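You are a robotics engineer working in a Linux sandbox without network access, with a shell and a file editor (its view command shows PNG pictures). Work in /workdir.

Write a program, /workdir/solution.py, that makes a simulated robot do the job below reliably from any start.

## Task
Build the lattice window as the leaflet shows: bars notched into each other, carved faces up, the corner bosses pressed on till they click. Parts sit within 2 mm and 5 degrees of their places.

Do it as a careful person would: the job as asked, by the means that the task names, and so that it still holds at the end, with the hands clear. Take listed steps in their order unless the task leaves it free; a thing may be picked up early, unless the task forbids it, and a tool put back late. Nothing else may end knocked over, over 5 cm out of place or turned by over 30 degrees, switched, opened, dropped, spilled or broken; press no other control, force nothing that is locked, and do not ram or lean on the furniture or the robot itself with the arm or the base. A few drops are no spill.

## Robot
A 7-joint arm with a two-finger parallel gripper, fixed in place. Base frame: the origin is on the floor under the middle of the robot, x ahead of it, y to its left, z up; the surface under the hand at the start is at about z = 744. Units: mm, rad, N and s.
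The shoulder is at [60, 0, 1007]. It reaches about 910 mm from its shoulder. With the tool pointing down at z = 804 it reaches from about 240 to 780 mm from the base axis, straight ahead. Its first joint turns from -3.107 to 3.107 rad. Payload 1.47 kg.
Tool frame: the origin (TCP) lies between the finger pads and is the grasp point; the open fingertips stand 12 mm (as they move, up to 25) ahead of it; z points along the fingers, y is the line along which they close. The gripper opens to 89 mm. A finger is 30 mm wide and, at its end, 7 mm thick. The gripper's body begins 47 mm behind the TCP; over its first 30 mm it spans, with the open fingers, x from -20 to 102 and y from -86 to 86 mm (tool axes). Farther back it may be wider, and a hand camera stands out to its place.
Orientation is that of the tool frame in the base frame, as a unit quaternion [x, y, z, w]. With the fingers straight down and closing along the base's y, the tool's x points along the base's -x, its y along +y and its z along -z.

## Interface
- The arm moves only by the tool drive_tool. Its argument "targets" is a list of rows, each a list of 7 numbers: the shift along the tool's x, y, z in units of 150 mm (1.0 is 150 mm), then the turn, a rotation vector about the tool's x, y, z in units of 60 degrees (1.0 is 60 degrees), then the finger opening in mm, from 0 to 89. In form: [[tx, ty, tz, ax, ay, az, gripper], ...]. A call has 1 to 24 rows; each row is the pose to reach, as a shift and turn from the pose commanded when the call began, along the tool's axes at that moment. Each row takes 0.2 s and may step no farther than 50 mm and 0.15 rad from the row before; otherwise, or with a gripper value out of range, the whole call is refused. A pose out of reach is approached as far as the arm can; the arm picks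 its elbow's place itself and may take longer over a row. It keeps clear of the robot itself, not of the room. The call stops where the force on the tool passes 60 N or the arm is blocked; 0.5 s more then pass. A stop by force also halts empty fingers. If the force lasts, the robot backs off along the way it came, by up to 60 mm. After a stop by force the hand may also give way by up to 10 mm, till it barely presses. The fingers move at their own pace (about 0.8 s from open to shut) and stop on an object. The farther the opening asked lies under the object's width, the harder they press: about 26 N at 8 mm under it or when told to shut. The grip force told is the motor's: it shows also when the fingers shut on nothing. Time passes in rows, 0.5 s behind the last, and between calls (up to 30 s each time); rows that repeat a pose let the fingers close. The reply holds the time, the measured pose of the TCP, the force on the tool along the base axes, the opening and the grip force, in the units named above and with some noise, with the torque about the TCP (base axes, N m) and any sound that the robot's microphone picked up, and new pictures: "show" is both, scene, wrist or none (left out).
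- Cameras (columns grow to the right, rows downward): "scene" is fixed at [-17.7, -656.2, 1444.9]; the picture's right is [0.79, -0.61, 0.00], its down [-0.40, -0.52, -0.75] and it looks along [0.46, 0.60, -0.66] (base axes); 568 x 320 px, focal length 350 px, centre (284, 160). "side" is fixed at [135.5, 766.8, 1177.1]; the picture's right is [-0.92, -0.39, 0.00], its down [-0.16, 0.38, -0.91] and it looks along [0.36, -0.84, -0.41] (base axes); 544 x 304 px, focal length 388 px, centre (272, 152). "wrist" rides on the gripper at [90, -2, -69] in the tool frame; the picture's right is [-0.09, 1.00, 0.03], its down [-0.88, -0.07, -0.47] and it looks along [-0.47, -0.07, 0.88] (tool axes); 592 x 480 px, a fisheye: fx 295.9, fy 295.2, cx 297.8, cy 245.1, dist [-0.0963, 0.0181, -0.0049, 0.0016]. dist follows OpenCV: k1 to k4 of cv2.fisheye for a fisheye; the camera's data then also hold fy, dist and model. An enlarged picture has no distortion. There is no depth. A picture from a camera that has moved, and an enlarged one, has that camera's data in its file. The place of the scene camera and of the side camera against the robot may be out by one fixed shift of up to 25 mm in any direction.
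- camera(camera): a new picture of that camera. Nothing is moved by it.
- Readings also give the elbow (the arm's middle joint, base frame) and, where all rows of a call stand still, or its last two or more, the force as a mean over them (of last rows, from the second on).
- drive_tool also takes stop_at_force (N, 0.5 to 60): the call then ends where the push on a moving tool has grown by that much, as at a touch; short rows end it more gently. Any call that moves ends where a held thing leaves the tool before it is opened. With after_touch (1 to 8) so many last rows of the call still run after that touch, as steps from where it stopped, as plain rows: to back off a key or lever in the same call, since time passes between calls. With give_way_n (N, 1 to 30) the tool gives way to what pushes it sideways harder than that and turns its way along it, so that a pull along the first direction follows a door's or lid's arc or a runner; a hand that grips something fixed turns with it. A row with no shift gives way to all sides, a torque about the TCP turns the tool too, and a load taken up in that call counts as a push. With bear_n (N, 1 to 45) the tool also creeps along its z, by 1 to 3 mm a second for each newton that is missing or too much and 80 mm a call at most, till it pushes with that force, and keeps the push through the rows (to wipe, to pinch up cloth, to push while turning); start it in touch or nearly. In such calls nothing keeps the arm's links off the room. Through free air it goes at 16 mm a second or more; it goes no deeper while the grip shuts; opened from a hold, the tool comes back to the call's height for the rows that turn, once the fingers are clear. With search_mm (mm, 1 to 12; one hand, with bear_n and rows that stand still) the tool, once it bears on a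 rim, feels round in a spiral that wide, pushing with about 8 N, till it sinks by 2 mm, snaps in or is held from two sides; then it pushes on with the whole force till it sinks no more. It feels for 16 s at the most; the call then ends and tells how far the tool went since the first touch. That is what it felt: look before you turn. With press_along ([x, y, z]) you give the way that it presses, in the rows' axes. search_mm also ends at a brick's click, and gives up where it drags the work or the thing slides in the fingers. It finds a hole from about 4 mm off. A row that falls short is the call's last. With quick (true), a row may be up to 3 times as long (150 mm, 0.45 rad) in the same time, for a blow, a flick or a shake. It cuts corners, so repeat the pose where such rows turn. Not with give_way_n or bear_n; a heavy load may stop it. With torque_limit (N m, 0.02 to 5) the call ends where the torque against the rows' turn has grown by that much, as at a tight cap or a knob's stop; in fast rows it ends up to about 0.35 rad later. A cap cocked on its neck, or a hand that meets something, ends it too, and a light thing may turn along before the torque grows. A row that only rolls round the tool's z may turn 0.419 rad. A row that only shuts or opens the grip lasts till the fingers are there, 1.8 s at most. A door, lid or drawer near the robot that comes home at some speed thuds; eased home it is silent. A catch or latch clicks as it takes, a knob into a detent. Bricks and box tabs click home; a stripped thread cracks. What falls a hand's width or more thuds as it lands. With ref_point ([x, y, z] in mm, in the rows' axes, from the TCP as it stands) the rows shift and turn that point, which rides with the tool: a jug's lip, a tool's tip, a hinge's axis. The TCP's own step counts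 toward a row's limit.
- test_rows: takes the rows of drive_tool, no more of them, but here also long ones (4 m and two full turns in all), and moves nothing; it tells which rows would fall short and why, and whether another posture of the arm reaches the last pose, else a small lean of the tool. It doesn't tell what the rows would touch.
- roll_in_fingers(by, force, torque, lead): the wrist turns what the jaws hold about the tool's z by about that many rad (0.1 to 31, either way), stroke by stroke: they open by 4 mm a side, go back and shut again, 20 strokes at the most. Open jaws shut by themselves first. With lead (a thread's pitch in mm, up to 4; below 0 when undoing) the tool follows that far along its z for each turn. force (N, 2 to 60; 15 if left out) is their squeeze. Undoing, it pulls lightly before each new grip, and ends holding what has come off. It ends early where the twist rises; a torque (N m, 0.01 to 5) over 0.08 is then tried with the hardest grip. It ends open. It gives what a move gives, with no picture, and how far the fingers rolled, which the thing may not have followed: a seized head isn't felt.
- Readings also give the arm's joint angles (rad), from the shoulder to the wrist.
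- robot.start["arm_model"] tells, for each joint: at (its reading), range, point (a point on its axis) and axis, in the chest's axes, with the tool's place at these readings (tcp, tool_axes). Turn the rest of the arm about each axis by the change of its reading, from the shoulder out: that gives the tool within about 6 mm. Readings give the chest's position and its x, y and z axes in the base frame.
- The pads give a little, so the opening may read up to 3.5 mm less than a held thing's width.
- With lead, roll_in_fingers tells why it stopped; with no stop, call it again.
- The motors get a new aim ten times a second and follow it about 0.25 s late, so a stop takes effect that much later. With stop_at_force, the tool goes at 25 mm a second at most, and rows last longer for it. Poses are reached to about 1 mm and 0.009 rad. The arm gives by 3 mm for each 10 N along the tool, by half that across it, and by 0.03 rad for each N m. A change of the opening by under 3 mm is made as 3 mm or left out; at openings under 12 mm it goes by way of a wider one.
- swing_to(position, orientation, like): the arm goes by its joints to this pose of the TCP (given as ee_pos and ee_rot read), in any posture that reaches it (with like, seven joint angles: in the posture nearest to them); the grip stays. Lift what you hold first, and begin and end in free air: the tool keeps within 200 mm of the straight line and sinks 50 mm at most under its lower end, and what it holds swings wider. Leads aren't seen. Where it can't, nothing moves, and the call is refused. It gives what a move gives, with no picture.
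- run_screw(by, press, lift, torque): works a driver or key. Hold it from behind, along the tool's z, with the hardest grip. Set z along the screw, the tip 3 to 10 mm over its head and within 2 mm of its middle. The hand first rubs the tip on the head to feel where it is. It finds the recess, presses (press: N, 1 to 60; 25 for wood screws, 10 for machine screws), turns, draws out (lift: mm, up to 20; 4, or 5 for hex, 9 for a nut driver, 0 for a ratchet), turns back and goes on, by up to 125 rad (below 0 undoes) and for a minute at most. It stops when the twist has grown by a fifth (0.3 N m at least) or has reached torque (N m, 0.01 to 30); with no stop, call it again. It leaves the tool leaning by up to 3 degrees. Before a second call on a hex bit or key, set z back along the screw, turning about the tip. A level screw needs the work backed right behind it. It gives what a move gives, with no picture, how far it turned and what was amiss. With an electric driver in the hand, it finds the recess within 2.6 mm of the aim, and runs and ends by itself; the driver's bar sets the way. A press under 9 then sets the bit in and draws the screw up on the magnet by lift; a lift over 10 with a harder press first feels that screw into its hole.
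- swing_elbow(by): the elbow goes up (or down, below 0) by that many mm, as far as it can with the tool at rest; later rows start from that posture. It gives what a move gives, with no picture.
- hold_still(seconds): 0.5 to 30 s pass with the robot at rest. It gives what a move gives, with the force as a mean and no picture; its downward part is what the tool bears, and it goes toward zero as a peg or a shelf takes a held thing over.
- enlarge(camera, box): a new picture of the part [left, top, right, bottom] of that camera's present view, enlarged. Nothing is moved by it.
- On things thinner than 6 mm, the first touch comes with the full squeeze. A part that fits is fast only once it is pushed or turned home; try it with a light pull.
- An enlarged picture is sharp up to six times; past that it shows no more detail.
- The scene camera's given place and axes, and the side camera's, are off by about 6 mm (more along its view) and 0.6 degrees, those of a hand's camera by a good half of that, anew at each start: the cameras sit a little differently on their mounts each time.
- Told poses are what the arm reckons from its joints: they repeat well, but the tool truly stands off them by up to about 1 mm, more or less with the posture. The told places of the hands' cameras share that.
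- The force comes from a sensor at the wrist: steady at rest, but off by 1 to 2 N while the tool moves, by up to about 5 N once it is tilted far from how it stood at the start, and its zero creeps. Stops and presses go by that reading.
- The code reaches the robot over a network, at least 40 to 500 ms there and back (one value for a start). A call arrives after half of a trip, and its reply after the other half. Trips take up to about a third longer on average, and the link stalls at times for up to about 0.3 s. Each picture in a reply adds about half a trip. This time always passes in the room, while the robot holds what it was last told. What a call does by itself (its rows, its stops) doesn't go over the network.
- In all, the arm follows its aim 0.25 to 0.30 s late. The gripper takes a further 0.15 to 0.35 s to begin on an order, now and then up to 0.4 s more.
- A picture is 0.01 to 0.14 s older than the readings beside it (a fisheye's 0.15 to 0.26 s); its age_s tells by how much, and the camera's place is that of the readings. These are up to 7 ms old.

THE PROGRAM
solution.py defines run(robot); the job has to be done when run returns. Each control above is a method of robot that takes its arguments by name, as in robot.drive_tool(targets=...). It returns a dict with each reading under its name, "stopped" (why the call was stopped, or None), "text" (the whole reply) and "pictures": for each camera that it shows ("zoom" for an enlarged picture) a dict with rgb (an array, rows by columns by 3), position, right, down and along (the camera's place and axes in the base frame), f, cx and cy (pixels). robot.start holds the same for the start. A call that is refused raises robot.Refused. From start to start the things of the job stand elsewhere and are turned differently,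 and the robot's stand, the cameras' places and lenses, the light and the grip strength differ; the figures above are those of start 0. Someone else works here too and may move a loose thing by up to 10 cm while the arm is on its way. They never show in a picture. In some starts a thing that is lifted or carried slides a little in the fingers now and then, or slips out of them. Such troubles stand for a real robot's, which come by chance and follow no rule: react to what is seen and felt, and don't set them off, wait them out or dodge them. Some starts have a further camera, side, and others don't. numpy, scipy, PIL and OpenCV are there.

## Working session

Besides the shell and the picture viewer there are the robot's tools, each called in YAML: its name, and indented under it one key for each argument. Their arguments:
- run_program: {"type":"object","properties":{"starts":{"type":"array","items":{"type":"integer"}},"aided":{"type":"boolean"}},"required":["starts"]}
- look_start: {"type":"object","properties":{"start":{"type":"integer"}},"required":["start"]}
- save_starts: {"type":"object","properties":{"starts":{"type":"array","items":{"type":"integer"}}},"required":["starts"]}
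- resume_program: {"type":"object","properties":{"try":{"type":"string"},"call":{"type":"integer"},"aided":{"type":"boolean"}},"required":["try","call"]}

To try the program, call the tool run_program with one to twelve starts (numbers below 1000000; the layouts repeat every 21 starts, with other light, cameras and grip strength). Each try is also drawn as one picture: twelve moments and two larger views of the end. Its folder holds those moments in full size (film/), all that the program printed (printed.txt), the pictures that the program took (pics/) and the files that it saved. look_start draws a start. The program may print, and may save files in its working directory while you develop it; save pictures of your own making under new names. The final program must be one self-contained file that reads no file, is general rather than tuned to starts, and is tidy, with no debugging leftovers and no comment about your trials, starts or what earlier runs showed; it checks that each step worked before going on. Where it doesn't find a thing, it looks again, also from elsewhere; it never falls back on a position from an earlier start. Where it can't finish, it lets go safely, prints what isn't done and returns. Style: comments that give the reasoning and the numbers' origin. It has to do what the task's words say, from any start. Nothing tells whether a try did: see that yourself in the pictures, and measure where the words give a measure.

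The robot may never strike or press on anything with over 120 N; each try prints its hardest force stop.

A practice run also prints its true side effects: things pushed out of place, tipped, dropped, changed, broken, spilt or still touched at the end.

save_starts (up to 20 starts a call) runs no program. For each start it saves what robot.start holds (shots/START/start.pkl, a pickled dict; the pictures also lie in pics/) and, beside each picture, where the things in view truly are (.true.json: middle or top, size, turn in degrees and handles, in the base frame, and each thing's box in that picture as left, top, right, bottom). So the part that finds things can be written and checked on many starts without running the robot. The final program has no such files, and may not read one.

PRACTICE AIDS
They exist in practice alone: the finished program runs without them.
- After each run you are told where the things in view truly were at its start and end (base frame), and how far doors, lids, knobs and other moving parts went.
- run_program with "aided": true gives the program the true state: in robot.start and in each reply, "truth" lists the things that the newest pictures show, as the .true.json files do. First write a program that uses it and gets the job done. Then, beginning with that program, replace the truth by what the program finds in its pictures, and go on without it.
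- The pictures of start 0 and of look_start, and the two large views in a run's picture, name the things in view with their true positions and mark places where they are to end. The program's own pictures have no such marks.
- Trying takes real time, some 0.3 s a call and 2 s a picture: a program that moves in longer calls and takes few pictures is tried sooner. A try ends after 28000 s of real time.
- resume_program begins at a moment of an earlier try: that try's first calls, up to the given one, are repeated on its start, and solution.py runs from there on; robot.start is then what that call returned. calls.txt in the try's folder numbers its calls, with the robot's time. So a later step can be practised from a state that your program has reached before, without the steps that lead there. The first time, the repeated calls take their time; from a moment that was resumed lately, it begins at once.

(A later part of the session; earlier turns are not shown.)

```bash
cd /workdir && cat src/10_geom.py src/20_parts.py src/40_arm.py
```

```text
import collections
import contextlib
import functools
import itertools

import cv2
import numpy as np
from scipy import ndimage
from scipy.spatial.transform import Rotation


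# ----------------------------------------------------------------------------
# Poses (4 x 4 matrices, mm)
# ----------------------------------------------------------------------------

def shift(x=0.0, y=0.0, z=0.0):
    pose = np.eye(4)
    pose[:3, 3] = x, y, z
    return pose


def turn(x=0.0, y=0.0, z=0.0):
    pose = np.eye(4)
    pose[:3, :3] = cv2.Rodrigues(np.array([x, y, z], float))[0]
    return pose


def inverse(pose):
    back = np.eye(4)
    back[:3, :3] = pose[:3, :3].T
    back[:3, 3] = -pose[:3, 3] @ pose[:3, :3]
    return back


def carry(pose, points):
    return np.asarray(points, float) @ pose[:3, :3].T + pose[:3, 3]


def carry_each(poses, points):
    """The points as carried by each of many poses."""
    return np.asarray(points, float) @ poses[:, :3, :3].transpose(0, 2, 1) + poses[:, None, :3, 3]


def turn_about(point, vector):
    return shift(*point) @ turn(*vector) @ shift(*-np.asarray(point))


def rotvec(pose):
    return Rotation.from_matrix(pose[:3, :3]).as_rotvec()


def yaw_of(pose):
    return np.arctan2(pose[1, 0], pose[0, 0])


def wrap(angle, period=2 * np.pi):
    return (angle + period / 2) % period - period / 2


def unit(vectors):
    return vectors / (np.linalg.norm(vectors, axis=-1, keepdims=True) + 1e-12)


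def nudged(pose, step):
    """The pose shifted and turned by six numbers along its own axes."""
    return pose @ shift(*step[:3]) @ turn(*step[3:6])


def offset(pose, other):
    """The six numbers that nudge the first pose into the other."""
    between = inverse(pose) @ other
    return np.r_[between[:3, 3], rotvec(between)]


# ----------------------------------------------------------------------------
# Shapes: convex solids with their edges, and what is painted on them
# ----------------------------------------------------------------------------

EDGE_STEP = 2.0  # mm between the points at which an edge is looked for
BEVEL = 0.15  # corners are eased, so they show this far (mm) inside the sharp outline


def edge_points(a, b, face, other_face, kind, bright=(0, 0, 0), width=np.inf):
    """Rows of point, direction, both face normals, brighter side, length, kind and width."""
    length = np.linalg.norm(b - a)
    count = max(1, int(length / EDGE_STEP + 0.37))
    return [np.r_[a + (b - a) * (k + 0.5) / count, (b - a) / length, face, other_face,
                  bright, length / count, kind, width] for k in range(count)]


CREASE, ROUNDED, PAINT = 0, 1, 2


class Solid:
    """A convex body, given as a stack of (outline, height), outlines anticlockwise."""

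    def __init__(self, layers, kind=CREASE):
        self.rings = np.array([[(x, y, z) for x, y in outline] for outline, z in layers], float)
        self.kind = kind
        along = np.roll(self.rings, -1, 1) - self.rings
        self.sides = unit(np.cross(along[:-1], np.diff(self.rings, axis=0)))
        self.normals = np.vstack([self.sides.reshape(-1, 3), [0, 0, -1], [0, 0, 1]])
        self.corners = self.rings.reshape(-1, 3)
        self.limits = (self.corners @ self.normals.T).max(0)
        self.middle = self.corners.mean(0)
        self.radius = np.linalg.norm(self.corners - self.middle, axis=1).max()

    def edges(self):
        layers, count = self.rings.shape[:2]
        rows = []
        for i, k in itertools.product(range(layers), range(count)):
            below = self.sides[i - 1, k] if i else (0, 0, -1)
            above = self.sides[i, k] if i < layers - 1 else (0, 0, 1)
            here = self.rings[i, k]
            rows += edge_points(here, self.rings[i, (k + 1) % count], below, above, self.kind)
            if i < layers - 1:
                rows += edge_points(here, self.rings[i + 1, k], self.sides[i, k - 1], above,
                                    self.kind)
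        return np.array(rows)

    def gap(self, points):
        """About how far each point lies outside (below 0: inside)."""
        return (points @ self.normals.T - self.limits).max(-1)

    def hides(self, points, rays):
        """Which of the rays, from the points to the eye, pass through the body."""
        hidden = np.zeros(len(points), bool)
        to_middle = self.middle - points
        near = (to_middle ** 2).sum(1) - (to_middle * rays).sum(1) ** 2 < self.radius ** 2
        if near.any():
            rate = rays[near] @ self.normals.T + 1e-9
            meet = (self.limits - 0.02 - points[near] @ self.normals.T) / rate
            enter = np.where(rate < 0, meet, 0).max(1)
            hidden[near] = np.maximum(enter, 0) < np.where(rate > 0, meet, np.inf).min(1)
        return hidden


class Shape:
    """A rigid thing. Its origin is in the middle of its underside, x runs along it."""

    def __init__(self, solids, paint=(), scale=1.0):
        self.solids, self.scale = solids, scale
        rows = list(paint)
        for solid in solids:
            edges = solid.edges()
            for other in solids:  # a seam between two solids is no edge
                if other is not solid:
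                    edges = edges[other.gap(edges[:, :3]) > 0.05]
            rows += list(edges)
        self.edges = np.array(rows)

    @property
    def corners(self):
        return np.vstack([solid.corners for solid in self.solids]) * self.scale

    @property
    def size(self):
        return np.ptp(self.corners, axis=0)

    @property
    def skin(self):
        """Points all over its edges, some 6 mm apart."""
        return self.edges[self.edges[:, 16] != PAINT][::3, :3] * self.scale

    @property
    def is_long(self):
        return self.size[0] > 3 * self.size[1]

    def resting(self, rotation):
        """Its pose when it lies, so turned, on the middle of the plane z = 0."""
        corners = carry(rotation, self.corners)
        low, high = corners.min(0), corners.max(0)
        return shift(*-(low + high)[:2] / 2, -low[2]) @ rotation

    def gap(self, pose, points):
        local = carry(inverse(pose), points) / self.scale
        return np.min([solid.gap(local) for solid in self.solids], 0) * self.scale

    def hides(self, pose, points, eye):
        local = carry(inverse(pose), points)
        rays = unit(carry(inverse(pose), eye) - local)
        return np.any([solid.hides(local / self.scale, rays) for solid in self.solids], 0)


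def rectangle(x0, x1, y0, y1):
    (x0, x1), (y0, y1) = sorted((x0, x1)), sorted((y0, y1))
    return [(x0, y0), (x1, y0), (x1, y1), (x0, y1)]


def oval(x, y, a, b, count=12):
    """A polygon whose sides touch the ellipse at their middles."""
    angles = (np.arange(count) + 0.5) * 2 * np.pi / count
    grow = 1 / np.cos(np.pi / count)
    return list(zip(x + a * grow * np.cos(angles), y + b * grow * np.sin(angles)))


def prism(outline, z0, z1):
    return Solid([(outline, z0), (outline, z1)])


def block(x0, x1, y0, y1, z0, z1):
    return prism(rectangle(x0, x1, y0, y1), z0, z1)


def turned(x, y, profile, count):
    return Solid([(oval(x, y, r, r, count), z) for r, z in profile], ROUNDED)


def patch(outline, z, tone, facing=1):
    """A painted patch on a level face; tone 1 is lighter than the face, -1 darker, 0 either."""
    ring = np.array([(x, y, z) for x, y in outline], float)
    rows, face, width = [], (0, 0, facing), np.ptp(outline, axis=0).min()
    for a, b in zip(ring, np.roll(ring, -1, 0)):
        rows += edge_points(a, b, face, face, PAINT, tone * unit(np.cross((0, 0, 1), b - a)), width)
    return rows


# ----------------------------------------------------------------------------
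# The kit. Sizes are in mm, measured in rectified close-ups, for a kit whose
# mouldings are 200 long. The kit at hand is this one times a common scale,
# which is measured on its frame.
# ----------------------------------------------------------------------------

DARK, PALE, SIDE, CROSS = "dark bar", "pale bar", "side moulding", "cross moulding"
CREST, BOSS, FRAME = "crest", "boss", "frame"
SLOTS = (-48, -16, 16, 48)  # middles of the frame's slots and of the bars' notches
SLOT_FLOOR, FRAME_TOP, MOULDING_TOP = 8, 24, 36
PIN, PIN_TOP = 88, 44  # the corner pins stand at (+-PIN, +-PIN)
PEG_X, PEG_Y, PEG_TOP = 16, 120, 34  # the crest's two pegs on the lintel
CREST_Y = 132  # the crest's middle when it sits on them
PAINT_RISE = 0.3  # the carving shows this far over its face


def carving(half_length, count, half_width, line, y, z, tone):
    """A carved band: two lines, and between them rings and diamonds by turns from both ends."""
    pitch, z, rows = 2 * half_length / count, z + PAINT_RISE, []
    for side in (-1, 1):
        middle = y + side * half_width
        rows += patch(rectangle(-half_length, half_length, middle - line / 2, middle + line / 2),
                      z, tone)
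        for k in range(count // 2):
            x, a, b = side * (half_length - (k + 0.5) * pitch), 0.42 * pitch, 0.7 * half_width
            diamond = [(x + a, y), (x, y + b), (x - a, y), (x, y - b)]
            rows += patch(diamond if k % 2 else oval(x, y, 0.7 * a, 0.85 * b), z, tone)
    return rows


def hole(x, y, z, facing):
    return patch(oval(x, y, 3.8, 3.8), z, -1, facing)


def teeth(half_length):
    """The stretches between the four notches, which are 11 wide."""
    ends = [-half_length] + [x + side for x in SLOTS for side in (-5.5, 5.5)] + [half_length]
    return list(zip(ends[::2], ends[1::2]))


def frame_shape():
    """x runs along the lintel, y from the sill to the lintel."""
    inner, slot_end, outer, top = 75, 87.7, 104, FRAME_TOP
    solids = [prism([(-127.7, outer), (127.7, outer), (139.8, 137.9), (-139.8, 137.9)], 0, top),
              prism([(116, -outer), (-116, -outer), (-127.7, -123.9), (127.7, -123.9)], 0, top)]
    for s in (-1, 1):
        solids += [block(s * slot_end, s * outer, -slot_end, slot_end, 0, top),
                   block(-outer, outer, s * slot_end, s * outer, 0, top),
                   block(s * inner, s * slot_end, -inner, inner, 0, SLOT_FLOOR),
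                   block(-slot_end, slot_end, s * inner, s * slot_end, 0, SLOT_FLOOR),
                   turned(s * PEG_X, PEG_Y, [(2.95, top), (2.95, PEG_TOP - 1), (2, PEG_TOP)], 16)]
        solids += [block(s * inner, s * slot_end, a, b, SLOT_FLOOR, top) for a, b in teeth(inner)]
        solids += [block(a, b, s * inner, s * slot_end, SLOT_FLOOR, top)
                   for a, b in teeth(slot_end)]
        solids += [turned(s * PIN, y, [(2.95, top), (2.95, PIN_TOP - 2.4), (1.8, PIN_TOP)], 16)
                   for y in (-PIN, PIN)]
    return Shape(solids, carving(125, 16, 6.38, 1.5, 121, top, 1)
                 + carving(113, 14, 6.38, 1.5, -114, top, 1))


def crest_shape():
    """The tip points along y. The peacock has a body and a fan of eleven eyes."""
    half, z = [(28, -24), (28, -2.1), (22.1, 10.9)], 14 + PAINT_RISE
    paint = patch(oval(0, -12.6, 4.5, 7.65), z, 0)
    paint += hole(-PEG_X, PEG_Y - CREST_Y, 0, -1) + hole(PEG_X, PEG_Y - CREST_Y, 0, -1)
    for angle in np.linspace(-1.42, 1.42, 11):
        paint += patch(oval(19.05 * np.sin(angle), 22.6 * np.cos(angle) - 11.46, 2.1, 2.1, 8), z, 0)
    return Shape([prism(half + [(0, 24)] + [(-x, y) for x, y in half[::-1]], 0, 14)], paint)


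def kit_shapes():
    def pin_holes(bottom, top):
        return [row for x in (-PIN, PIN) for row in hole(x, 0, bottom, -1) + hole(x, 0, top, 1)]

    return {
        FRAME: frame_shape(),
        DARK: Shape([block(-87, 87, -5, 5, 0, 8)]
                    + [block(a, b, -5, 5, 8, 16) for a, b in teeth(87)]),
        PALE: Shape([block(-87, 87, -5, 5, 8, 16)]
                    + [block(a, b, -5, 5, 0, 8) for a, b in teeth(87)],
                    carving(84, 20, 3.39, 0.9, 0, 16, -1)),
        SIDE: Shape([block(-100, 100, -12, 12, 0, 6), block(-75.5, 75.5, -12, 12, 6, 12)],
                    carving(73, 8, 7.66, 1.45, 0, 12, 1) + pin_holes(0, 6)),
        CROSS: Shape([block(-100, 100, -12, 12, 6, 12), block(-75.5, 75.5, -12, 12, 0, 6)],
                     carving(73, 8, 7.66, 1.45, 0, 12, -1) + pin_holes(6, 12)),
        CREST: crest_shape(),
        BOSS: Shape([turned(0, 0, [(10.85, 0), (10.85, 8.6), (7.65, 13), (2.5, 15)], 32)],
                    [row for r in (3.25, 10.4) for row in patch(oval(0, 0, r, r, 24), 0, 0, -1)]),
    }


def tip_reach(opening):
    """How far the fingertips stand ahead of the TCP.

    They swing on links; this arc was fitted to touches of the bench at seven openings.
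    """
    return np.sqrt(53 ** 2 - ((opening - 19) / 2) ** 2) - 27.9


@functools.lru_cache(maxsize=None)
def hand_shape(opening, whole=False):
    """Boxes round the gripper, in the tool frame; the whole hand has the wrist and camera too.

    By touch, a finger steps from 7 to 14 mm thick at 7.8 mm behind its tip.
    """
    tip, half = tip_reach(opening), opening / 2
    solids = [block(-40, 40, -60, 60, -60, -47)]
    for s in (-1, 1):
        solids += [block(-16, 16, s * (half - 0.5), s * (half + 8), tip - 40, tip + 0.5),
                   block(-12, 12, s * (half + 7), s * (half + 14.5), tip - 40, tip - 7),
                   block(-20, 20, s * (half - 0.5), s * (half + 35), -47, tip - 40)]
    if whole:
        solids += [block(-45, 45, -50, 50, -250, -75), block(70, 108, -25, 25, -100, -58)]
    return Shape(solids)


# ----------------------------------------------------------------------------
# The arm
# ----------------------------------------------------------------------------

FULL_OPEN = 89.0
FINGERS_DOWN = turn(x=np.pi)  # with the tool's x, the camera's side, along the base's x
ROW_UNITS = np.r_[[150.0] * 3, [np.pi / 3] * 3]
MAX_ROWS = 24
ROW_TURN = 0.13  # rad; a row may turn by 0.15
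MAX_TWIST = 2.5  # rad; the last joint ends at 3.05, and the elbow's place takes up the rest


class Setback(Exception):
    """A step didn't work out; the text says what was seen or felt."""


def hand_pose(x, y, z, yaw, lean=(0.0, 0.0)):
    """Fingers down and the camera toward `yaw`, then leant by a level rotation vector."""
    return shift(x, y, z) @ turn(*lean) @ turn(z=yaw) @ FINGERS_DOWN


def lean_of(up):
    """The level rotation vector that takes the vertical into this direction."""
    return unit(up[..., 1::-1] * (-1, 1)) * np.arccos(np.clip(up[..., 2:], -1, 1))


def at_height(pose, z):
    return shift(z=z - pose[2, 3]) @ pose


def leg_rows(corners, pace):
    """How many rows each leg between polar corners (see Arm.polar) takes."""
    out, swing, up, twist, *lean = np.moveaxis(np.diff(corners, axis=-2), -1, 0)
    radius = np.maximum(corners[..., 1:, 0], corners[..., :-1, 0])
    angle = np.maximum(abs(swing + twist), abs(twist)) + np.hypot(*lean)
    return np.maximum(np.linalg.norm([out, swing * radius, up], axis=0) / pace, angle / ROW_TURN)


class Arm:
    def __init__(self, robot):
        self.robot = robot
        self.clicks = 0
        self.read(robot.start)
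        self.aim = self.pose.copy()  # the commanded pose, from which rows count
        self.grip = FULL_OPEN
        self.at_rest = True
        model = robot.start["arm_model"]
        joints = np.array(model["point"], float)
        self.shoulder = joints[0] + robot.start["chest position"]
        self.upper_arm, self.forearm = np.linalg.norm(np.diff(joints[[0, 3, 5]], axis=0), axis=1)
        self.forearm_kink = np.arccos(abs(unit(joints[5] - joints[3]) @ model["axis"][4]))
        hand = np.array(model["tcp"]) - joints[5]
        self.hand_length = abs(hand @ model["axis"][6])
        self.hand_offset = np.sqrt(hand @ hand - self.hand_length ** 2)
        self.lens = robot.camera(camera="wrist")["pictures"]["wrist"]
        self.told_mount = inverse(self.pose) @ told_pose(self.lens)
        self.mount = self.told_mount  # until it has been calibrated

    def read(self, reply):
        self.pose = shift(*reply["ee_pos"])
        self.pose[:3, :3] = Rotation.from_quat(reply["ee_rot"]).as_matrix()
        self.force = np.array(reply["wrist_force"], float)
        self.opening = reply["opening"]
        self.joints = np.array(reply["joint angles"], float)
        self.clicks += any(word in str(reply.get("heard")) for word in ("snap", "click"))
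        if reply.get("heard"): print("   heard", reply["heard"], self.force)  # DBG
        self.reply = reply
        return reply["stopped"]

    def bearing(self, point):
        return np.arctan2(point[1] - self.shoulder[1], point[0] - self.shoulder[0])

    def polar(self, poses):
        """Radius and bearing from the shoulder, height, the wrist's twist, and the lean."""
        x, y, _ = (poses[..., :3, 3] - self.shoulder).T
        side, up = poses[..., :3, 0], -poses[..., :3, 2]
        unleant = (side - up * side[..., 2:] / (1 + up[..., 2:])).T
        bearing = np.arctan2(y, x)
        twist = wrap(np.arctan2(unleant[1], unleant[0]) - bearing)
        return np.array([np.hypot(x, y), bearing, poses[..., 2, 3], twist, *lean_of(up).T]).T

    def from_polar(self, rows):
        """The poses for rows of those six numbers."""
        radius, bearing, z, twist, *lean = np.array(rows, float).T
        poses = np.tile(np.eye(4), (len(z), 1, 1))
        poses[:, :3, :3] = (Rotation.from_rotvec(np.column_stack([*lean, 0 * z])).as_matrix()
                            @ Rotation.from_rotvec(np.outer(bearing + twist, (0, 0, 1))).as_matrix())
        poses[:, :3, 3] = np.column_stack([radius * np.cos(bearing), radius * np.sin(bearing), z])
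        return shift(*self.shoulder[:2]) @ poses @ FINGERS_DOWN

    def polar_aim(self):
        """The present aim in those terms; near a half turn, the last joint tells which way round."""
        now = self.polar(self.aim)
        now[3] = wrap(now[3] + self.joints[6] / 3) - self.joints[6] / 3
        return now

    def wrist(self, poses):
        """Where the wrist is for these poses, as seen from the shoulder."""
        fingers = poses[..., :3, 2]
        behind = poses[..., :3, 3] - self.hand_length * fingers - self.shoulder
        return behind - self.hand_offset * unit(np.cross(np.cross(fingers, behind), fingers))

    def spare_reach(self, poses):
        """How much farther (mm) the wrist could stretch than these poses need."""
        return self.upper_arm + self.forearm - np.linalg.norm(self.wrist(poses), axis=-1)

    def cramp(self, poses, twists):
        """How near (0: not at all, 1: too near) the joints come to trouble.

        A hand leant out as far as the forearm's line makes the forearm spin to its
        end stop; a hand leant sideways adds to the last joint's turn; and with the
        wrist some 130 mm from the shoulder, the folded arm jams against itself.
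        """
        wrist, fingers = self.wrist(poses), poses[..., :3, 2]
        span = np.linalg.norm(wrist, axis=-1, keepdims=True)
        cosine = (span ** 2 + self.forearm ** 2 - self.upper_arm ** 2) / (2 * span * self.forearm)
        dip = np.arccos(np.clip(cosine, -1, 1)) + self.forearm_kink  # with the elbow uppermost
        left = unit(np.cross((0, 0, 1), wrist))
        forearm = (np.cos(dip) * wrist + np.sin(dip) * np.cross(left, wrist)) / span
        hinge = np.cross(forearm, fingers)
        last = np.arctan2((hinge * poses[..., :3, 0]).sum(-1), -(hinge * poses[..., :3, 1]).sum(-1))
        bend = (hinge * left).sum(-1) + np.abs((fingers * left).sum(-1)) / 2
        return (np.clip(0.1 - bend, 0, 0.4) * 2
                + np.maximum(200 - np.linalg.norm(wrist[..., :2], axis=-1), 0) / 70
                + np.maximum(np.abs(twists + wrap(last - twists, np.pi)) - MAX_TWIST, 0) / 0.3)

    def suits(self, pose):
        """Whether the pose is in reach, clear of the robot and off the wrist's end stops."""
        twist = self.polar(pose)[3]
        return self.spare_reach(pose) > 5 and abs(twist) < MAX_TWIST and self.cramp(pose, twist) < 1

    def rows(self, poses):
        return [[*map(float, offset(self.aim, pose) / ROW_UNITS), float(self.grip)]
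                for pose in poses]

    def can_reach(self, goal):
        """Asks the robot itself, for the way from here."""
        way = self.arc([self.polar_aim(), self.polar(goal)], 40)[::-1]
        rows = self.rows(way[::len(way) // 12 + 1][::-1])
        return "fall short" not in self.robot.test_rows(targets=rows)["text"]

    def miss(self, pose):
        """How far (mm) the hand, taken as 100 mm long, stands off a pose."""
        return np.linalg.norm(offset(pose, self.pose) * (1, 1, 1, 100, 100, 100))

    def is_off(self, pose):
        """Whether the tool stands off a pose, with no push to bend the arm that far."""
        push = np.linalg.norm(self.force)
        return push < 8 and self.miss(pose) > 3 + 0.7 * push

    def drive(self, poses, **options):
        """One row for each pose. Returns whether a touch that was asked for ended the move."""
        self.at_rest, shortfalls = False, 0
        while poses and shortfalls < 8:
            some, poses = poses[:MAX_ROWS], poses[MAX_ROWS:]
            stopped = self.read(self.robot.drive_tool(targets=self.rows(some), **options))
            if stopped and "as was asked" in stopped:  # the aim then stays on the rows' line
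                way = unit((some[-1] - self.aim)[:3, 3])
                self.aim = shift(*way * (way @ (self.pose - some[-1])[:3, 3])) @ some[-1]
                return True
            if stopped:
                self.aim = self.pose.copy()
                raise Setback(stopped)
            if self.is_off(some[-1]):
                # A row that falls short ends the call, so the way is taken up again behind it.
                print("   SHORT", offset(some[-1], self.pose) * MM, self.joints, self.force)  # DBG
                self.aim, shortfalls = self.pose.copy(), shortfalls + 1
                poses = (some + poses)[np.argmin([self.miss(pose) for pose in some]) + 1:]
                poses = poses and self.line(self.aim, poses[:3][-1], 40) + poses[3:]
            else:  # in free air it stands at its aim, so the readings keep the reckoning true
                trust = 0.25 if np.linalg.norm(self.force) < 2 else 0
                self.aim = nudged(some[-1], trust * offset(some[-1], self.pose))
        return False

    def line(self, start, goal, pace):
        """Poses along a straight way, `pace` mm apart at most."""
        way = offset(start, goal)
        count = int(max(np.linalg.norm(way[:3]) / pace, np.linalg.norm(way[3:]) / ROW_TURN)) + 1
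        return [nudged(start, way * (k + 1) / count) for k in range(count)]

    def arc(self, corners, pace):
        """Poses round the shoulder, through these polar corners.

        In polar terms the wrist always turns the way that avoids its end stop.
        """
        marks = np.r_[0, np.cumsum(leg_rows(np.array(corners), pace) + 1e-6)]
        at = np.linspace(0, marks[-1], int(marks[-1]) + 2)[1:]
        return list(self.from_polar(np.column_stack([np.interp(at, marks, part)
                                                     for part in np.transpose(corners)])))

    def move(self, goal, pace=20.0):
        for _ in range(2):
            self.drive(self.line(self.aim, goal, pace))
            if not self.is_off(goal):
                return
        raise Setback("the arm can't get there")

    def feel(self, goal, force, pace=1.5):
        """Moves toward the goal until the push has grown by `force` N. Returns whether it did."""
        return self.drive(self.line(self.aim, goal, pace), stop_at_force=force)

    def rub(self, middle, radius):
        """Circles level round a pose, so that what bears on a rim finds its way in."""
        self.drive([shift(radius * np.cos(angle), radius * np.sin(angle)) @ middle
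                    for angle in np.linspace(0, 3 * np.pi, 16)] + [middle])

    def fly(self, goal, height):
        """Goes up to `height` at least, across, and down to the goal."""
        corners = np.repeat([self.polar_aim(), self.polar(goal)], 2, axis=0)
        corners[1:3, 2] = np.maximum(corners[1:3, 2], height)
        self.drive(self.arc(corners, 35))

    def raise_elbow(self):
        """Keeps the elbow, which sags to the side over many moves, well over the bench."""
        if abs(self.joints[2]) > 0.6:
            before = self.joints, self.pose, self.reply["elbow"]  # DBG
            with contextlib.suppress(self.robot.Refused):
                self.read(self.robot.swing_elbow(by=200))
                self.at_rest = False
            print("   elbow", before[0][:3], self.joints[:3], before[2], self.reply["elbow"], offset(before[1], self.pose)[:3], self.reply["stopped"])  # DBG

    def is_wound(self, elbow_limit):
        """Whether the elbow has wandered that far (rad) to the side, or the forearm has spun."""
        return abs(self.joints[2]) > elbow_limit or abs(self.joints[4]) > 2

    def swing(self, goal):
        """Goes by the joints, into the usual posture. The hand swings wide on the way."""
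        _, bearing, _, twist = self.polar(goal)[:4]
        like = [float(angle) for angle in (bearing, 0, 0, 1.8, 0, 1.2, -twist)]
        print("straighten", self.joints)  # DBG
        with contextlib.suppress(self.robot.Refused):
            self.read(self.robot.swing_to(
                position=goal[:3, 3].tolist(), like=like,
                orientation=Rotation.from_matrix(goal[:3, :3]).as_quat().tolist()))
            self.aim, self.at_rest = self.pose.copy(), False
        print("  ->", self.joints)  # DBG

    def straighten(self):
        """Brings back the usual posture, if the hand is high enough to swing freely."""
        if self.is_wound(0.9) and self.pose[2, 3] > self.shoulder[2]:
            self.swing(self.pose)

    def home_in(self, goal, points, tolerance):
        """Moves until the readings put these points of the tool at the goal, level-wise.

        The joints are commanded in steps worth some 0.7 mm at the tool, but read
        finely. So the aim is varied until their steps happen to add up right.
        """
        target = goal
        for attempt in range(8):
            self.drive(self.line(self.aim, target, 6) + [target])
            miss = carry(self.pose, points) - carry(goal, points)
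            worst = max(np.abs(miss[:, :2]).max(), np.abs(miss[:, 2]).max() / 3)
            if worst < tolerance * (1 + attempt / 8) or np.linalg.norm(self.force) > 8:
                break
            target = nudged(goal, 0.5 * offset(goal, self.aim) + 0.6 * offset(self.pose, goal))
        print("   home", attempt, round(worst, 2))  # DBG
        if self.is_off(goal):
            raise Setback("the arm can't get there")

        self.grip = float(np.clip(opening, 0, FULL_OPEN))
        self.drive([self.aim] * 3)

    def rest(self):
        """Lets the arm settle, so that a picture, which is older, agrees with the readings."""
        if not self.at_rest:
            self.read(self.robot.hold_still(seconds=0.5))
            self.at_rest = True

    def fisheye_pixels(self, flat):
        """Where directions (x / z, y / z in the camera's axes) fall in the plain picture."""
        lens = self.lens
        angle = np.arctan(np.linalg.norm(flat, axis=-1, keepdims=True))
        bent = angle * np.polyval([*lens["dist"][::-1], 1], angle ** 2)
        return (lens["cx"], lens["cy"]) + unit(flat) * bent * (lens["f"], lens["fy"])

    def view(self, points):
        """An enlarged picture that takes in these points, as far as the lens allows."""
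        self.rest()
        local = carry(inverse(self.pose @ self.mount), points)
        flat = np.clip(local[:, :2] / np.maximum(local[:, 2:], 1), -1.05, 1.05)
        # No more than six times, and than 5 px a mm, which is as fine as the shapes are known.
        half = max(np.ptp(flat, axis=0).max() / 2, 0.17, 60 / max(local[:, 2].mean(), 60))
        middle = (flat.min(0) + flat.max(0)) / 2
        # A box is filled up to a square, so a flat one through the middle is enough.
        (left, v0), (right, v1) = self.fisheye_pixels(middle + [(-half, 0), (half, 0)])
        rows, columns = self.lens["rgb"].shape[:2]
        row = np.clip((v0 + v1) / 2, 13, rows - 13)
        box = [int(v) for v in (max(left, 0), row - 12, min(right + 1, columns), row + 12)]
        picture = self.robot.enlarge(camera="wrist", box=box)["pictures"]["zoom"]
        return View(picture, told_pose(picture) @ inverse(self.told_mount), self.mount,
                    self.opening)
```

```bash
cd /workdir && cat src/60_scene.py
```

```text
# ----------------------------------------------------------------------------
# Looking over the bench, and getting about on it
# ----------------------------------------------------------------------------

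SURVEY_HEIGHT = 350  # of the TCP over the bench: above the leaflet and the ornaments
SURVEY = ([(440, bearing) for bearing in (-1.0, -0.5, 0.0, 0.5, 1.0)]
          + [(650, bearing) for bearing in (0.85, 0.43, 0.0, -0.43, -0.85)])  # radius, bearing
# The share of a shape's edges that a picture must bear out. Bare bench gives up to 0.25.
STILL_THERE = 0.45  # for a thing where it is expected
LIKELY = 0.55  # for a new find
CONVINCING = 0.68  # a seam in the bench or the frame's carving can give 0.6
LOOKALIKES = {DARK: (DARK, PALE), PALE: (DARK, PALE), SIDE: (SIDE, CROSS), CROSS: (SIDE, CROSS),
              CREST: (CREST,), BOSS: (BOSS,)}


class Scene:
    """What is known of the frame, the pieces and the room round them."""

    def __init__(self, arm):
        self.arm = arm
        self.shapes = kit_shapes()
        self.bench_z = ROUGH_BENCH_Z
        self.frame = self.surroundings = None
        self.loose, self.built = [], []
        self.load = None  # the piece in the fingers, with its pose in the tool frame

    def others(self, piece=None):
        return [other for other in (self.frame, *self.built, *self.loose) if other is not piece]

    def blockers(self, piece):
        """What is near enough to the piece to hide some of it."""
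        near = [(other.shape, other.pose) for other in self.others(piece)
                if other.gap(piece.skin).min() < 40]
        return near + ([(self.load.shape, self.arm.pose @ self.load.pose)] if self.load else [])

    def missing(self, score=0.0):
        """The kinds of which not all pieces are known, or not known that well."""
        kinds = [piece.kind for piece in self.built + self.loose if piece.score >= score]
        return [kind for kind, count in KIT.items() if kinds.count(kind) < count]

    # -- getting about

    def fits(self, tool, opening, things):
        """Whether the hand is clear of the bench and of these things."""
        hand = Piece("hand", hand_shape(round(opening), True), tool)
        skin = np.vstack([hand.corners, hand.skin])
        for thing in things:
            near = skin[np.linalg.norm(skin - thing.middle, axis=1) < thing.shape.size.max() + 30]
            if len(near) and min(thing.gap(near).min(), hand.gap(thing.skin).min()) < 0:
                return False
        return skin[:, 2].min() > self.bench_z

    def risk(self, rows):
        """What speaks against passing through each of these polar poses, in rows of detour."""
        arm, load, tools = self.arm, self.load, self.arm.from_polar(rows)
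        risk = 10 * self.surroundings.crowding(tools, max(arm.opening, arm.grip), load)
        risk += np.maximum(5 - arm.spare_reach(tools), 0) + 10 * arm.cramp(tools, rows[:, 3]) ** 2
        if load:
            # Nothing is carried where it couldn't be fetched back: off the bench, or,
            # for a boss, over the lattice, whose meshes are as wide as it is.
            middles = carry_each(tools, [load.middle])[:, 0]
            risk += np.clip(50 - self.surroundings.from_edge(middles), 0, 60) / 6
            if load.kind == BOSS:
                over = np.abs(carry(inverse(self.frame.pose), middles)[:, :2]).max(1)
                risk += np.clip(130 - over / self.frame.shape.scale, 0, 60) / 8
        return risk

    def route(self, goal, pace):
        """A short and safe way to the goal, found by bending the direct one ever more finely."""
        best = direct = np.linspace(self.arm.polar_aim(), self.arm.polar(goal), 5)
        spread = np.outer((0, 1, 1, 1, 0), (90, 0.2, 0 if self.load else 50, 0.7, 0.05, 0.05))
        random, shares = np.random.default_rng(0), np.linspace(0.05, 0.95, 10)[:, None]
        for size in np.geomspace(1, 0.1, 16):
            bends = sum(random.normal(size=(120, count, 6)) * (random.random((120, count, 6)) < 0.3)
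                        for count in (1, 5))
            tries = np.concatenate([[best], best + size * spread * bends])
            rows = tries[:, :-1, None] + shares * np.diff(tries, axis=1)[:, :, None]
            risk = self.risk(rows.reshape(-1, 6)).reshape(rows.shape[:3]).mean(2)
            if risk[0].max() < 0.05 and best is direct:
                break
            swerve = (np.abs(tries - direct) / (spread + 1e-6)).sum((1, 2))
            best = tries[np.argmin((leg_rows(tries, pace) * (1 + risk)).sum(1) + swerve / 4)]
        return self.arm.arc(best, pace)

    def go(self, goal, wary=False):
        """Goes round what is tall and over what is flat; a load goes low and slowly."""
        arm, ground = self.arm, Ground(self.others(), self.bench_z)
        pace, margin = (25, 50 if wary else 10) if self.load else (40, 25)
        way = [arm.aim] + self.route(goal, pace)
        c = self.surroundings.crowding(np.array(way), max(arm.opening, arm.grip), self.load)  # DBG
        if c.max() > 0.3: print("   crowd", np.array([c[0], c.max(), c[-1]]), len(way))  # DBG
        body = np.vstack([hand_shape(round(arm.opening), True).skin,
                          *([self.load.skin] if self.load else [])])
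        z = ndimage.maximum_filter1d(
            [tool[2, 3] + max(margin - ground.headroom(carry(tool, body)), 0) for tool in way], 3)
        z = np.minimum(np.maximum.accumulate(z), np.maximum.accumulate(z[::-1])[::-1])  # no dips
        rows = np.arange(len(z))
        z = (z - 15 * np.abs(rows - rows[:, None])).max(1)  # 15 mm a row at the steepest
        way = [at_height(tool, height) for tool, height in zip(way, z)]
        arm.drive(arm.line(arm.aim, way[0], pace) + way[1:] + arm.line(way[-1], goal, pace))
        arm.raise_elbow()
        if arm.miss(goal) > 20:
            raise Setback("the arm can't get there")

    def unwind(self):
        """Takes an arm whose joints have flipped over into free air, and straightens it."""
        arm = self.arm
        if arm.is_wound(1.6):
            free = arm.polar(arm.aim)
            free[0], free[2] = SURVEY[0][0], self.bench_z + SURVEY_HEIGHT
            with contextlib.suppress(Setback):
                self.go(arm.from_polar([free])[0])
            arm.straighten()

    def vantage(self, point, like, distance):
        """A tool pose, turned like the given one, from which the camera sees the point."""
        arm, ground = self.arm, Ground(self.others(), self.bench_z)
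        # 0.25 rad off the tool's z is midway between the fingertips and the picture's top.
        spot = arm.mount[:3, 3] + distance * np.array([-np.sin(0.25), 0, np.cos(0.25)])
        tool = shift(*point - carry(like, spot)) @ like
        headroom = ground.headroom(carry(tool, hand_shape(FULL_OPEN, True).skin))
        tool = shift(z=max(30 - headroom, 0)) @ tool
        # What is far off, or next to something tall, is looked at aslant.
        leans = steps_grid((1, 0.05), (1, 0.05))
        tools = np.array([turn_about(point, lean) @ tool for lean in leans])
        cost = (np.linalg.norm(leans, axis=1) + np.maximum(15 - arm.spare_reach(tools), 0)
                + 2 * arm.cramp(tools, arm.polar(tools)[:, 3]) ** 2
                + 3 * self.surroundings.crowding(tools, arm.grip)
                + np.maximum(min(tool[2, 3], self.bench_z + 120) - tools[:, 2, 3], 0) / 20)
        return tools[cost.argmin()]

    def look_down_on(self, point, twist, distance):
        like = hand_pose(0, 0, 0, self.arm.bearing(point) + twist)
        self.unwind()
        goal = self.vantage(point, like, distance)
        try:
            self.go(goal)
        except Setback:  # an arm that has jammed comes free only by its joints
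            print("swing")  # DBG
            self.arm.swing(goal)

    # -- the frame

    def overview(self, radius, bearing):
        """A wide picture from high up, the hand leant so that the camera looks down."""
        arm, height = self.arm, self.bench_z + SURVEY_HEIGHT
        lean = np.interp(radius, (400, 650), (0.1, 0.4))
        arm.fly(arm.from_polar([(radius, bearing, height, 0,
                                 lean * np.sin(bearing), -lean * np.cos(bearing))])[0], height)
        arm.straighten()
        return arm.view(carry(arm.pose @ arm.mount, [(-66, -85, 100), (66, 47, 100)]))

    def find_frame(self):
        """Finds the frame and calibrates the wrist camera on it."""
        shape = self.shapes[FRAME]
        for radius, bearing in sorted(SURVEY, key=lambda spot: (spot[0], abs(spot[1]))):
            view, matches = self.overview(radius, bearing), []
            for scale in np.arange(0.86, 1.15, 0.033):  # steps of 3 mm at the frame's rim
                shape.scale = scale
                matches.append((*match_frame(shape, view, self.bench_z), scale))
            _, pose, shape.scale = max(matches, key=lambda match: match[0])
            pose, score = rough_frame_fit(shape, pose, view)
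            print("frame", pose[:3, 3], score)  # DBG
            if score > STILL_THERE and self.calibrate_on(pose):
                return
        raise Setback("the frame is nowhere to be seen")

    def calibrate_on(self, pose):
        """Views from all round tell the camera's offset, near and far ones the kit's scale."""
        arm, shape, views = self.arm, self.shapes[FRAME], []
        middle = carry(pose, (0, 0, FRAME_TOP))
        for twist, pitch, distance in ((0, 0.4, 420), (1.3, 0.4, 270), (2.5, 0, 350),
                                       (1.5, -0.3, 330), (0, -0.1, 280), (-1.3, 0.4, 400),
                                       (-2.5, 0, 270), (-1.5, -0.3, 330)):
            tool = hand_pose(0, 0, 0, arm.bearing(middle) + twist) @ turn(y=pitch)
            arm.fly(shift(*middle - carry(tool @ arm.mount, (0, 0, distance))) @ tool,
                    self.bench_z + 100)
            view = arm.view(around(middle, 170))
            seen, score = rough_frame_fit(shape, pose, view)
            print("  cal", offset(pose, seen)[:3], round(score, 2))  # DBG
            if score > STILL_THERE:
                view.align(seen, pose)
                views.append(view)
        if len(views) < 6:
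            return False
        pose, arm.mount = calibrate(shape, pose, views, arm.mount)
        for other in self.shapes.values():
            other.scale = shape.scale
        self.frame, self.bench_z = Piece(FRAME, shape, pose), pose[2, 3]
        print("calibrated", pose[:3, 3], round(yaw_of(pose), 3), round(shape.scale, 4), offset(arm.told_mount, arm.mount) * MM, np.std([offset(arm.mount, v.mount)[:3] for v in views], 0))  # DBG
        return True

    def touch_bench(self):
        """Sets the camera's heights by a touch of the bench inside the frame."""
        arm, opening = self.arm, 20
        x, y = self.frame.pose[:2, 3]
        down = hand_pose(x, y, self.bench_z + tip_reach(opening), arm.bearing((x, y)) - np.pi / 2)
        arm.grip = opening
        arm.fly(shift(z=50) @ down, self.bench_z + 100)
        arm.feel(shift(z=8) @ down, 5, pace=5)
        touched = arm.feel(shift(z=-5) @ down, 3, pace=1)
        arm.rest()
        error = arm.pose[2, 3] - down[2, 3]
        print("touch", round(error, 2), arm.force)  # DBG
        arm.move(shift(z=80) @ down)
        if not touched or error > 6:
            raise Setback("the bench isn't at the height that the pictures gave")
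        arm.mount = shift(z=-error) @ arm.mount
        self.frame.pose = shift(z=error) @ self.frame.pose
        self.bench_z += error

    def move_frame(self, pose):
        for piece in self.built:
            piece.pose = pose @ inverse(self.frame.pose) @ piece.pose
        self.frame.pose = pose

    def fit_frame(self, guess, view):
        frame = self.frame
        blockers = [(piece.shape, guess @ inverse(frame.pose) @ piece.pose) for piece in self.built]
        blockers += [(self.load.shape, self.arm.pose @ self.load.pose)] if self.load else []
        level = shift(*guess[:2, 3], self.bench_z) @ turn(z=yaw_of(guess))
        freedom = (3, 3, 0.2, 0.0003, 0.0003, 0.02)
        pose, score = fit(frame.shape, level, [view], freedom, 1.5, blockers)
        if score < 0.7:
            pose, score = best_of([(pose, score),
                                   level_fit(frame.shape, level, [view], 6, blockers, freedom)])
        print("   frame", (offset(frame.pose, pose) * MM)[[0, 1, 2, 5]], round(score, 2))  # DBG
        record("frame", score, [view], [Piece(FRAME, frame.shape, pose)], blockers, level)  # DBG
        return pose, score

    def track_frame(self, view):
        """Follows the frame, which lies loose and shifts a little."""
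        pose, score = self.fit_frame(self.frame.pose, view)
        if score < STILL_THERE:
            raise Setback("the frame is no longer where it lay")
        self.move_frame(pose)

    def refind_frame(self):
        for twist in (0, 1.2, -1.2):
            self.look_down_on(self.frame.middle, twist, 420)
            view = self.arm.view(around(self.frame.middle, 260))
            guesses = self.frame.pose, match_frame(self.frame.shape, view, self.bench_z)[1]
            pose, score = best_of(self.fit_frame(guess, view) for guess in guesses)
            if score > STILL_THERE:
                self.move_frame(pose)
                return
        raise Setback("the frame is nowhere to be seen")

    # -- the loose pieces

    def survey(self):
        """Looks over the whole bench for the pieces and for what stands in the way."""
        self.arm.grip = FULL_OPEN
        spots = carry(self.frame.pose, plan_points((-500, -100), (500, 230), 15, 0).reshape(-1, 3))
        views, masks = [], []
        for radius, bearing in SURVEY:
            views.append(self.overview(radius, bearing))
            masks.append(bench_mask(views[-1], self.bench_z, spots[:, :2]))
            self.spot_upright(views[-1], masks[-1])
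        self.surroundings = Surroundings(views, masks, self.others(),
                                         find_leaflet(self.frame, views), self.bench_z)

    def adopt(self, piece):
        """Takes in a find, unless its room is taken by anything but a poorer fit of itself."""
        rivals = [other for other in self.others()
                  if piece.overlaps(other) or other.overlaps(piece)]
        if piece.score > LIKELY and all(
                other in self.loose and other.kind == piece.kind
                and other.score < min(piece.score - 0.1, CONVINCING) for other in rivals):
            self.loose = [other for other in self.loose if other not in rivals] + [piece]
        if sum(other.kind == piece.kind for other in self.others()) > KIT[piece.kind]:
            self.loose.remove(min((other for other in self.loose if other.kind == piece.kind),
                                  key=lambda other: other.score))

    def spot_upright(self, view, mask):
        """Picks out likely pieces in a wide picture and checks each in an enlarged one."""
        cell, middle = 1.7, view.rays(np.array(view.rgb.shape[:2]) / 2)
        middle = view.eye + middle * (self.bench_z - view.eye[2]) / middle[2]
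        points = plan_points(middle - 290, middle + 290, cell, self.bench_z + 13)
        field, likely = plan_field(view, points, cell), []
        rub_out(field, points, cell, view, [(thing.shape, thing.pose) for thing in self.others()])
        for kind in self.missing(CONVINCING):
            shape = self.shapes[kind]
            for match, x, y, yaw in plan_matches(field, points, cell, shape, np.eye(4),
                                                 PERIOD[kind], 2 * KIT[kind] + 3):
                likely.append(Piece(kind, shape, shift(x, y, self.bench_z) @ turn(z=yaw), match))
        for guess in sorted(likely, key=lambda piece: -piece.score * piece.shape.size[0] ** 0.3):
            if (guess.score < 0.36 or any(guess.overlaps(other) for other in self.others())
                    or sample(view.free(), view.project(guess.skin)[None]).mean() < 0.95
                    or sample(mask, view.project(around(guess.skin, 30))[None]).mean() < 0.1
                    or unit(view.eye - guess.middle)[2] < 0.8):
                continue
            close = self.arm.view(around(guess.corners, 15 + guess.shape.size[0] / 8))
            reach, blockers = 11 if guess.shape.is_long else 4, self.blockers(guess)
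            fits = [Piece(kind, self.shapes[kind],
                          *level_fit(self.shapes[kind], guess.pose, [close], reach, blockers))
                    for kind in LOOKALIKES[guess.kind]]
            # A pale bar bears out much of a dark one's plainer outline, but not the other way.
            piece = max(fits, key=lambda piece: piece.score - 0.1 * (piece.kind == DARK))
            print("  spot", guess.kind, guess.pose[:2, 3], round(guess.score, 2), "->", piece.kind, piece.middle, np.array([p.score for p in fits]))  # DBG
            if guess.score + piece.score > 2 * LIKELY:
                self.adopt(piece)

    def confirm(self, piece):
        """Measures a loose piece afresh, or forgets it if it is no longer there."""
        view = self.arm.view(around(piece.corners, 12 + piece.shape.size[0] / 10))
        pose, score = level_fit(piece.shape, piece.pose, [view], 4, self.blockers(piece))
        print("  confirm", piece.kind, piece.middle, (offset(piece.pose, pose) * MM)[[0, 1, 2, 5]], round(score, 2))  # DBG
        record("confirm", score, [view], [Piece(piece.kind, piece.shape, pose)], self.blockers(piece), piece.pose)  # DBG
        if score > (STILL_THERE if np.linalg.norm(offset(piece.pose, pose)[:3]) < 6 else CONVINCING):
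            piece.pose, piece.score = pose, score
        else:
            self.loose.remove(piece)
        return piece in self.loose

    def search(self, place, twist):
        """Looks round a place for the missing pieces, which may lie on any face or on others."""
        arm, place = self.arm, np.r_[place[:2], self.bench_z]
        arm.grip = FULL_OPEN
        self.look_down_on(place, twist, 390)
        arm.straighten()
        view = arm.view(around(place, 200))
        for piece in list(self.loose):
            if (np.linalg.norm(piece.middle - place) < 200
                    and sample(view.free(), view.project(piece.skin)[None]).mean() > 0.9):
                self.confirm(piece)
        record("search", 0, [view], self.others(), [], shift(*place))  # DBG
        guesses = self.rough_guesses(view, place)
        if not guesses:
            return
        # A second look from another side tells heights, and which face is up.
        self.look_down_on(guesses[0][0].middle, twist - np.copysign(2.0, twist), 230)
        fits = []
        for guess, first in guesses:
            second = arm.view(around(guess.corners, 15))
            pose, _ = free_fit(guess.shape, guess.pose, [second, first], first.eye,
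                               self.blockers(guess))
            piece = self.settle(Piece(guess.kind, guess.shape, pose), [second, first])
            print("  second", piece.kind, piece.middle, "up", pose[2, :3], "low", round(piece.corners[:, 2].min() - self.bench_z, 1), round(guess.score, 2), round(piece.score, 2))  # DBG
            record("second", piece.score, [second, first], [piece], self.blockers(piece), guess.pose)  # DBG
            if self.is_borne(piece):
                fits.append(piece)
        # The plainer face is borne out by the other one too. So in a near tie the carving
        # wins, or the hole under a boss.
        fits.sort(key=lambda piece: piece.pose[2, 2] * (0.1 if piece.kind == BOSS else -0.03)
                  - piece.score)
        for piece in fits:
            if piece.kind in self.missing():
                self.adopt(piece)

    def is_borne(self, piece):
        """Whether a fitted piece rests on something, neither afloat nor sunk into it."""
        lowest = piece.corners[:, 2].min() - self.bench_z
        clear = min(lowest, *(other.gap(piece.skin).min() for other in self.others()))
        touch = min(clear, *(piece.gap(other.skin).min() for other in self.others()))
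        return clear > -3 and touch < 2.5 and (lowest < 2.5 or piece.score > CONVINCING)

    def settle(self, piece, views):
        """Scores a freely fitted piece, and lays it flat on the bench if that fits as well."""
        shape, blockers = piece.shape, self.blockers(piece)

        def score(pose):
            return np.mean([agreement(shape, pose, [view], blockers) for view in views])

        piece.score = score(piece.pose)
        flat = piece.laid_flat(self.bench_z)
        if np.abs(carry(flat, shape.corners) - piece.corners).max() < (6 if shape.is_long else 3):
            flat, _ = level_fit(shape, flat, views, 2, blockers)
            if score(flat) > piece.score - 0.1:
                piece.pose, piece.score = flat, max(score(flat), piece.score)
        return piece

    def rough_guesses(self, view, place):
        """The best few poses for the missing pieces, each with an enlarged picture."""
        cell, likely = 1.5, []
        known = [(thing.shape, thing.pose) for thing in self.others()]
        for top in (13, 27, 41):  # on the bench, on another piece, on the frame
            points = plan_points(place - 220, place + 220, cell, self.bench_z + top)
            field = plan_field(view, points, cell)
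            rub_out(field, points, cell, view, known)
            for kind, roll in itertools.product(self.missing(), (0, np.pi / 2, np.pi)):
                shape = self.shapes[kind]
                rest = shape.resting(turn(x=roll))
                z = self.bench_z + max(top - carry(rest, shape.corners)[:, 2].max(), 0)
                period = 2 * np.pi if roll == np.pi / 2 else PERIOD[kind]
                likely += [Piece(kind, shape, shift(x, y, z) @ turn(z=yaw) @ rest, match) for
                           match, x, y, yaw in plan_matches(field, points, cell, shape, rest,
                                                            period, 3)]
        likely = [piece for piece in likely if self.surroundings.from_edge(piece.corners).max() > -60]
        guesses, closes = [], []
        for kind in self.missing():
            for guess in sorted((piece for piece in likely if piece.kind == kind),
                                key=lambda piece: -piece.score)[:14]:
                close = next((close for other, close in closes if other == kind
                              and close.holds(close.project(guess.corners), 10).all()), None)
                if close is None:
                    close = self.arm.view(around(guess.corners, 15 + guess.shape.size[0] / 8))
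                    closes.append((kind, close))
                piece = Piece(kind, guess.shape, *free_fit(guess.shape, guess.pose, [close],
                                                           close.eye, self.blockers(guess)))
                print("  rough", kind, guess.middle, guess.pose[2, :3], round(guess.score, 2), "->", piece.middle, piece.pose[2, :3], round(piece.score, 2))  # DBG
                if piece.score > 0.35 and not any(map(piece.overlaps, self.others())):
                    guesses.append((piece, close))
        return sorted(guesses, key=lambda guess: -guess[0].score)[:8]
```

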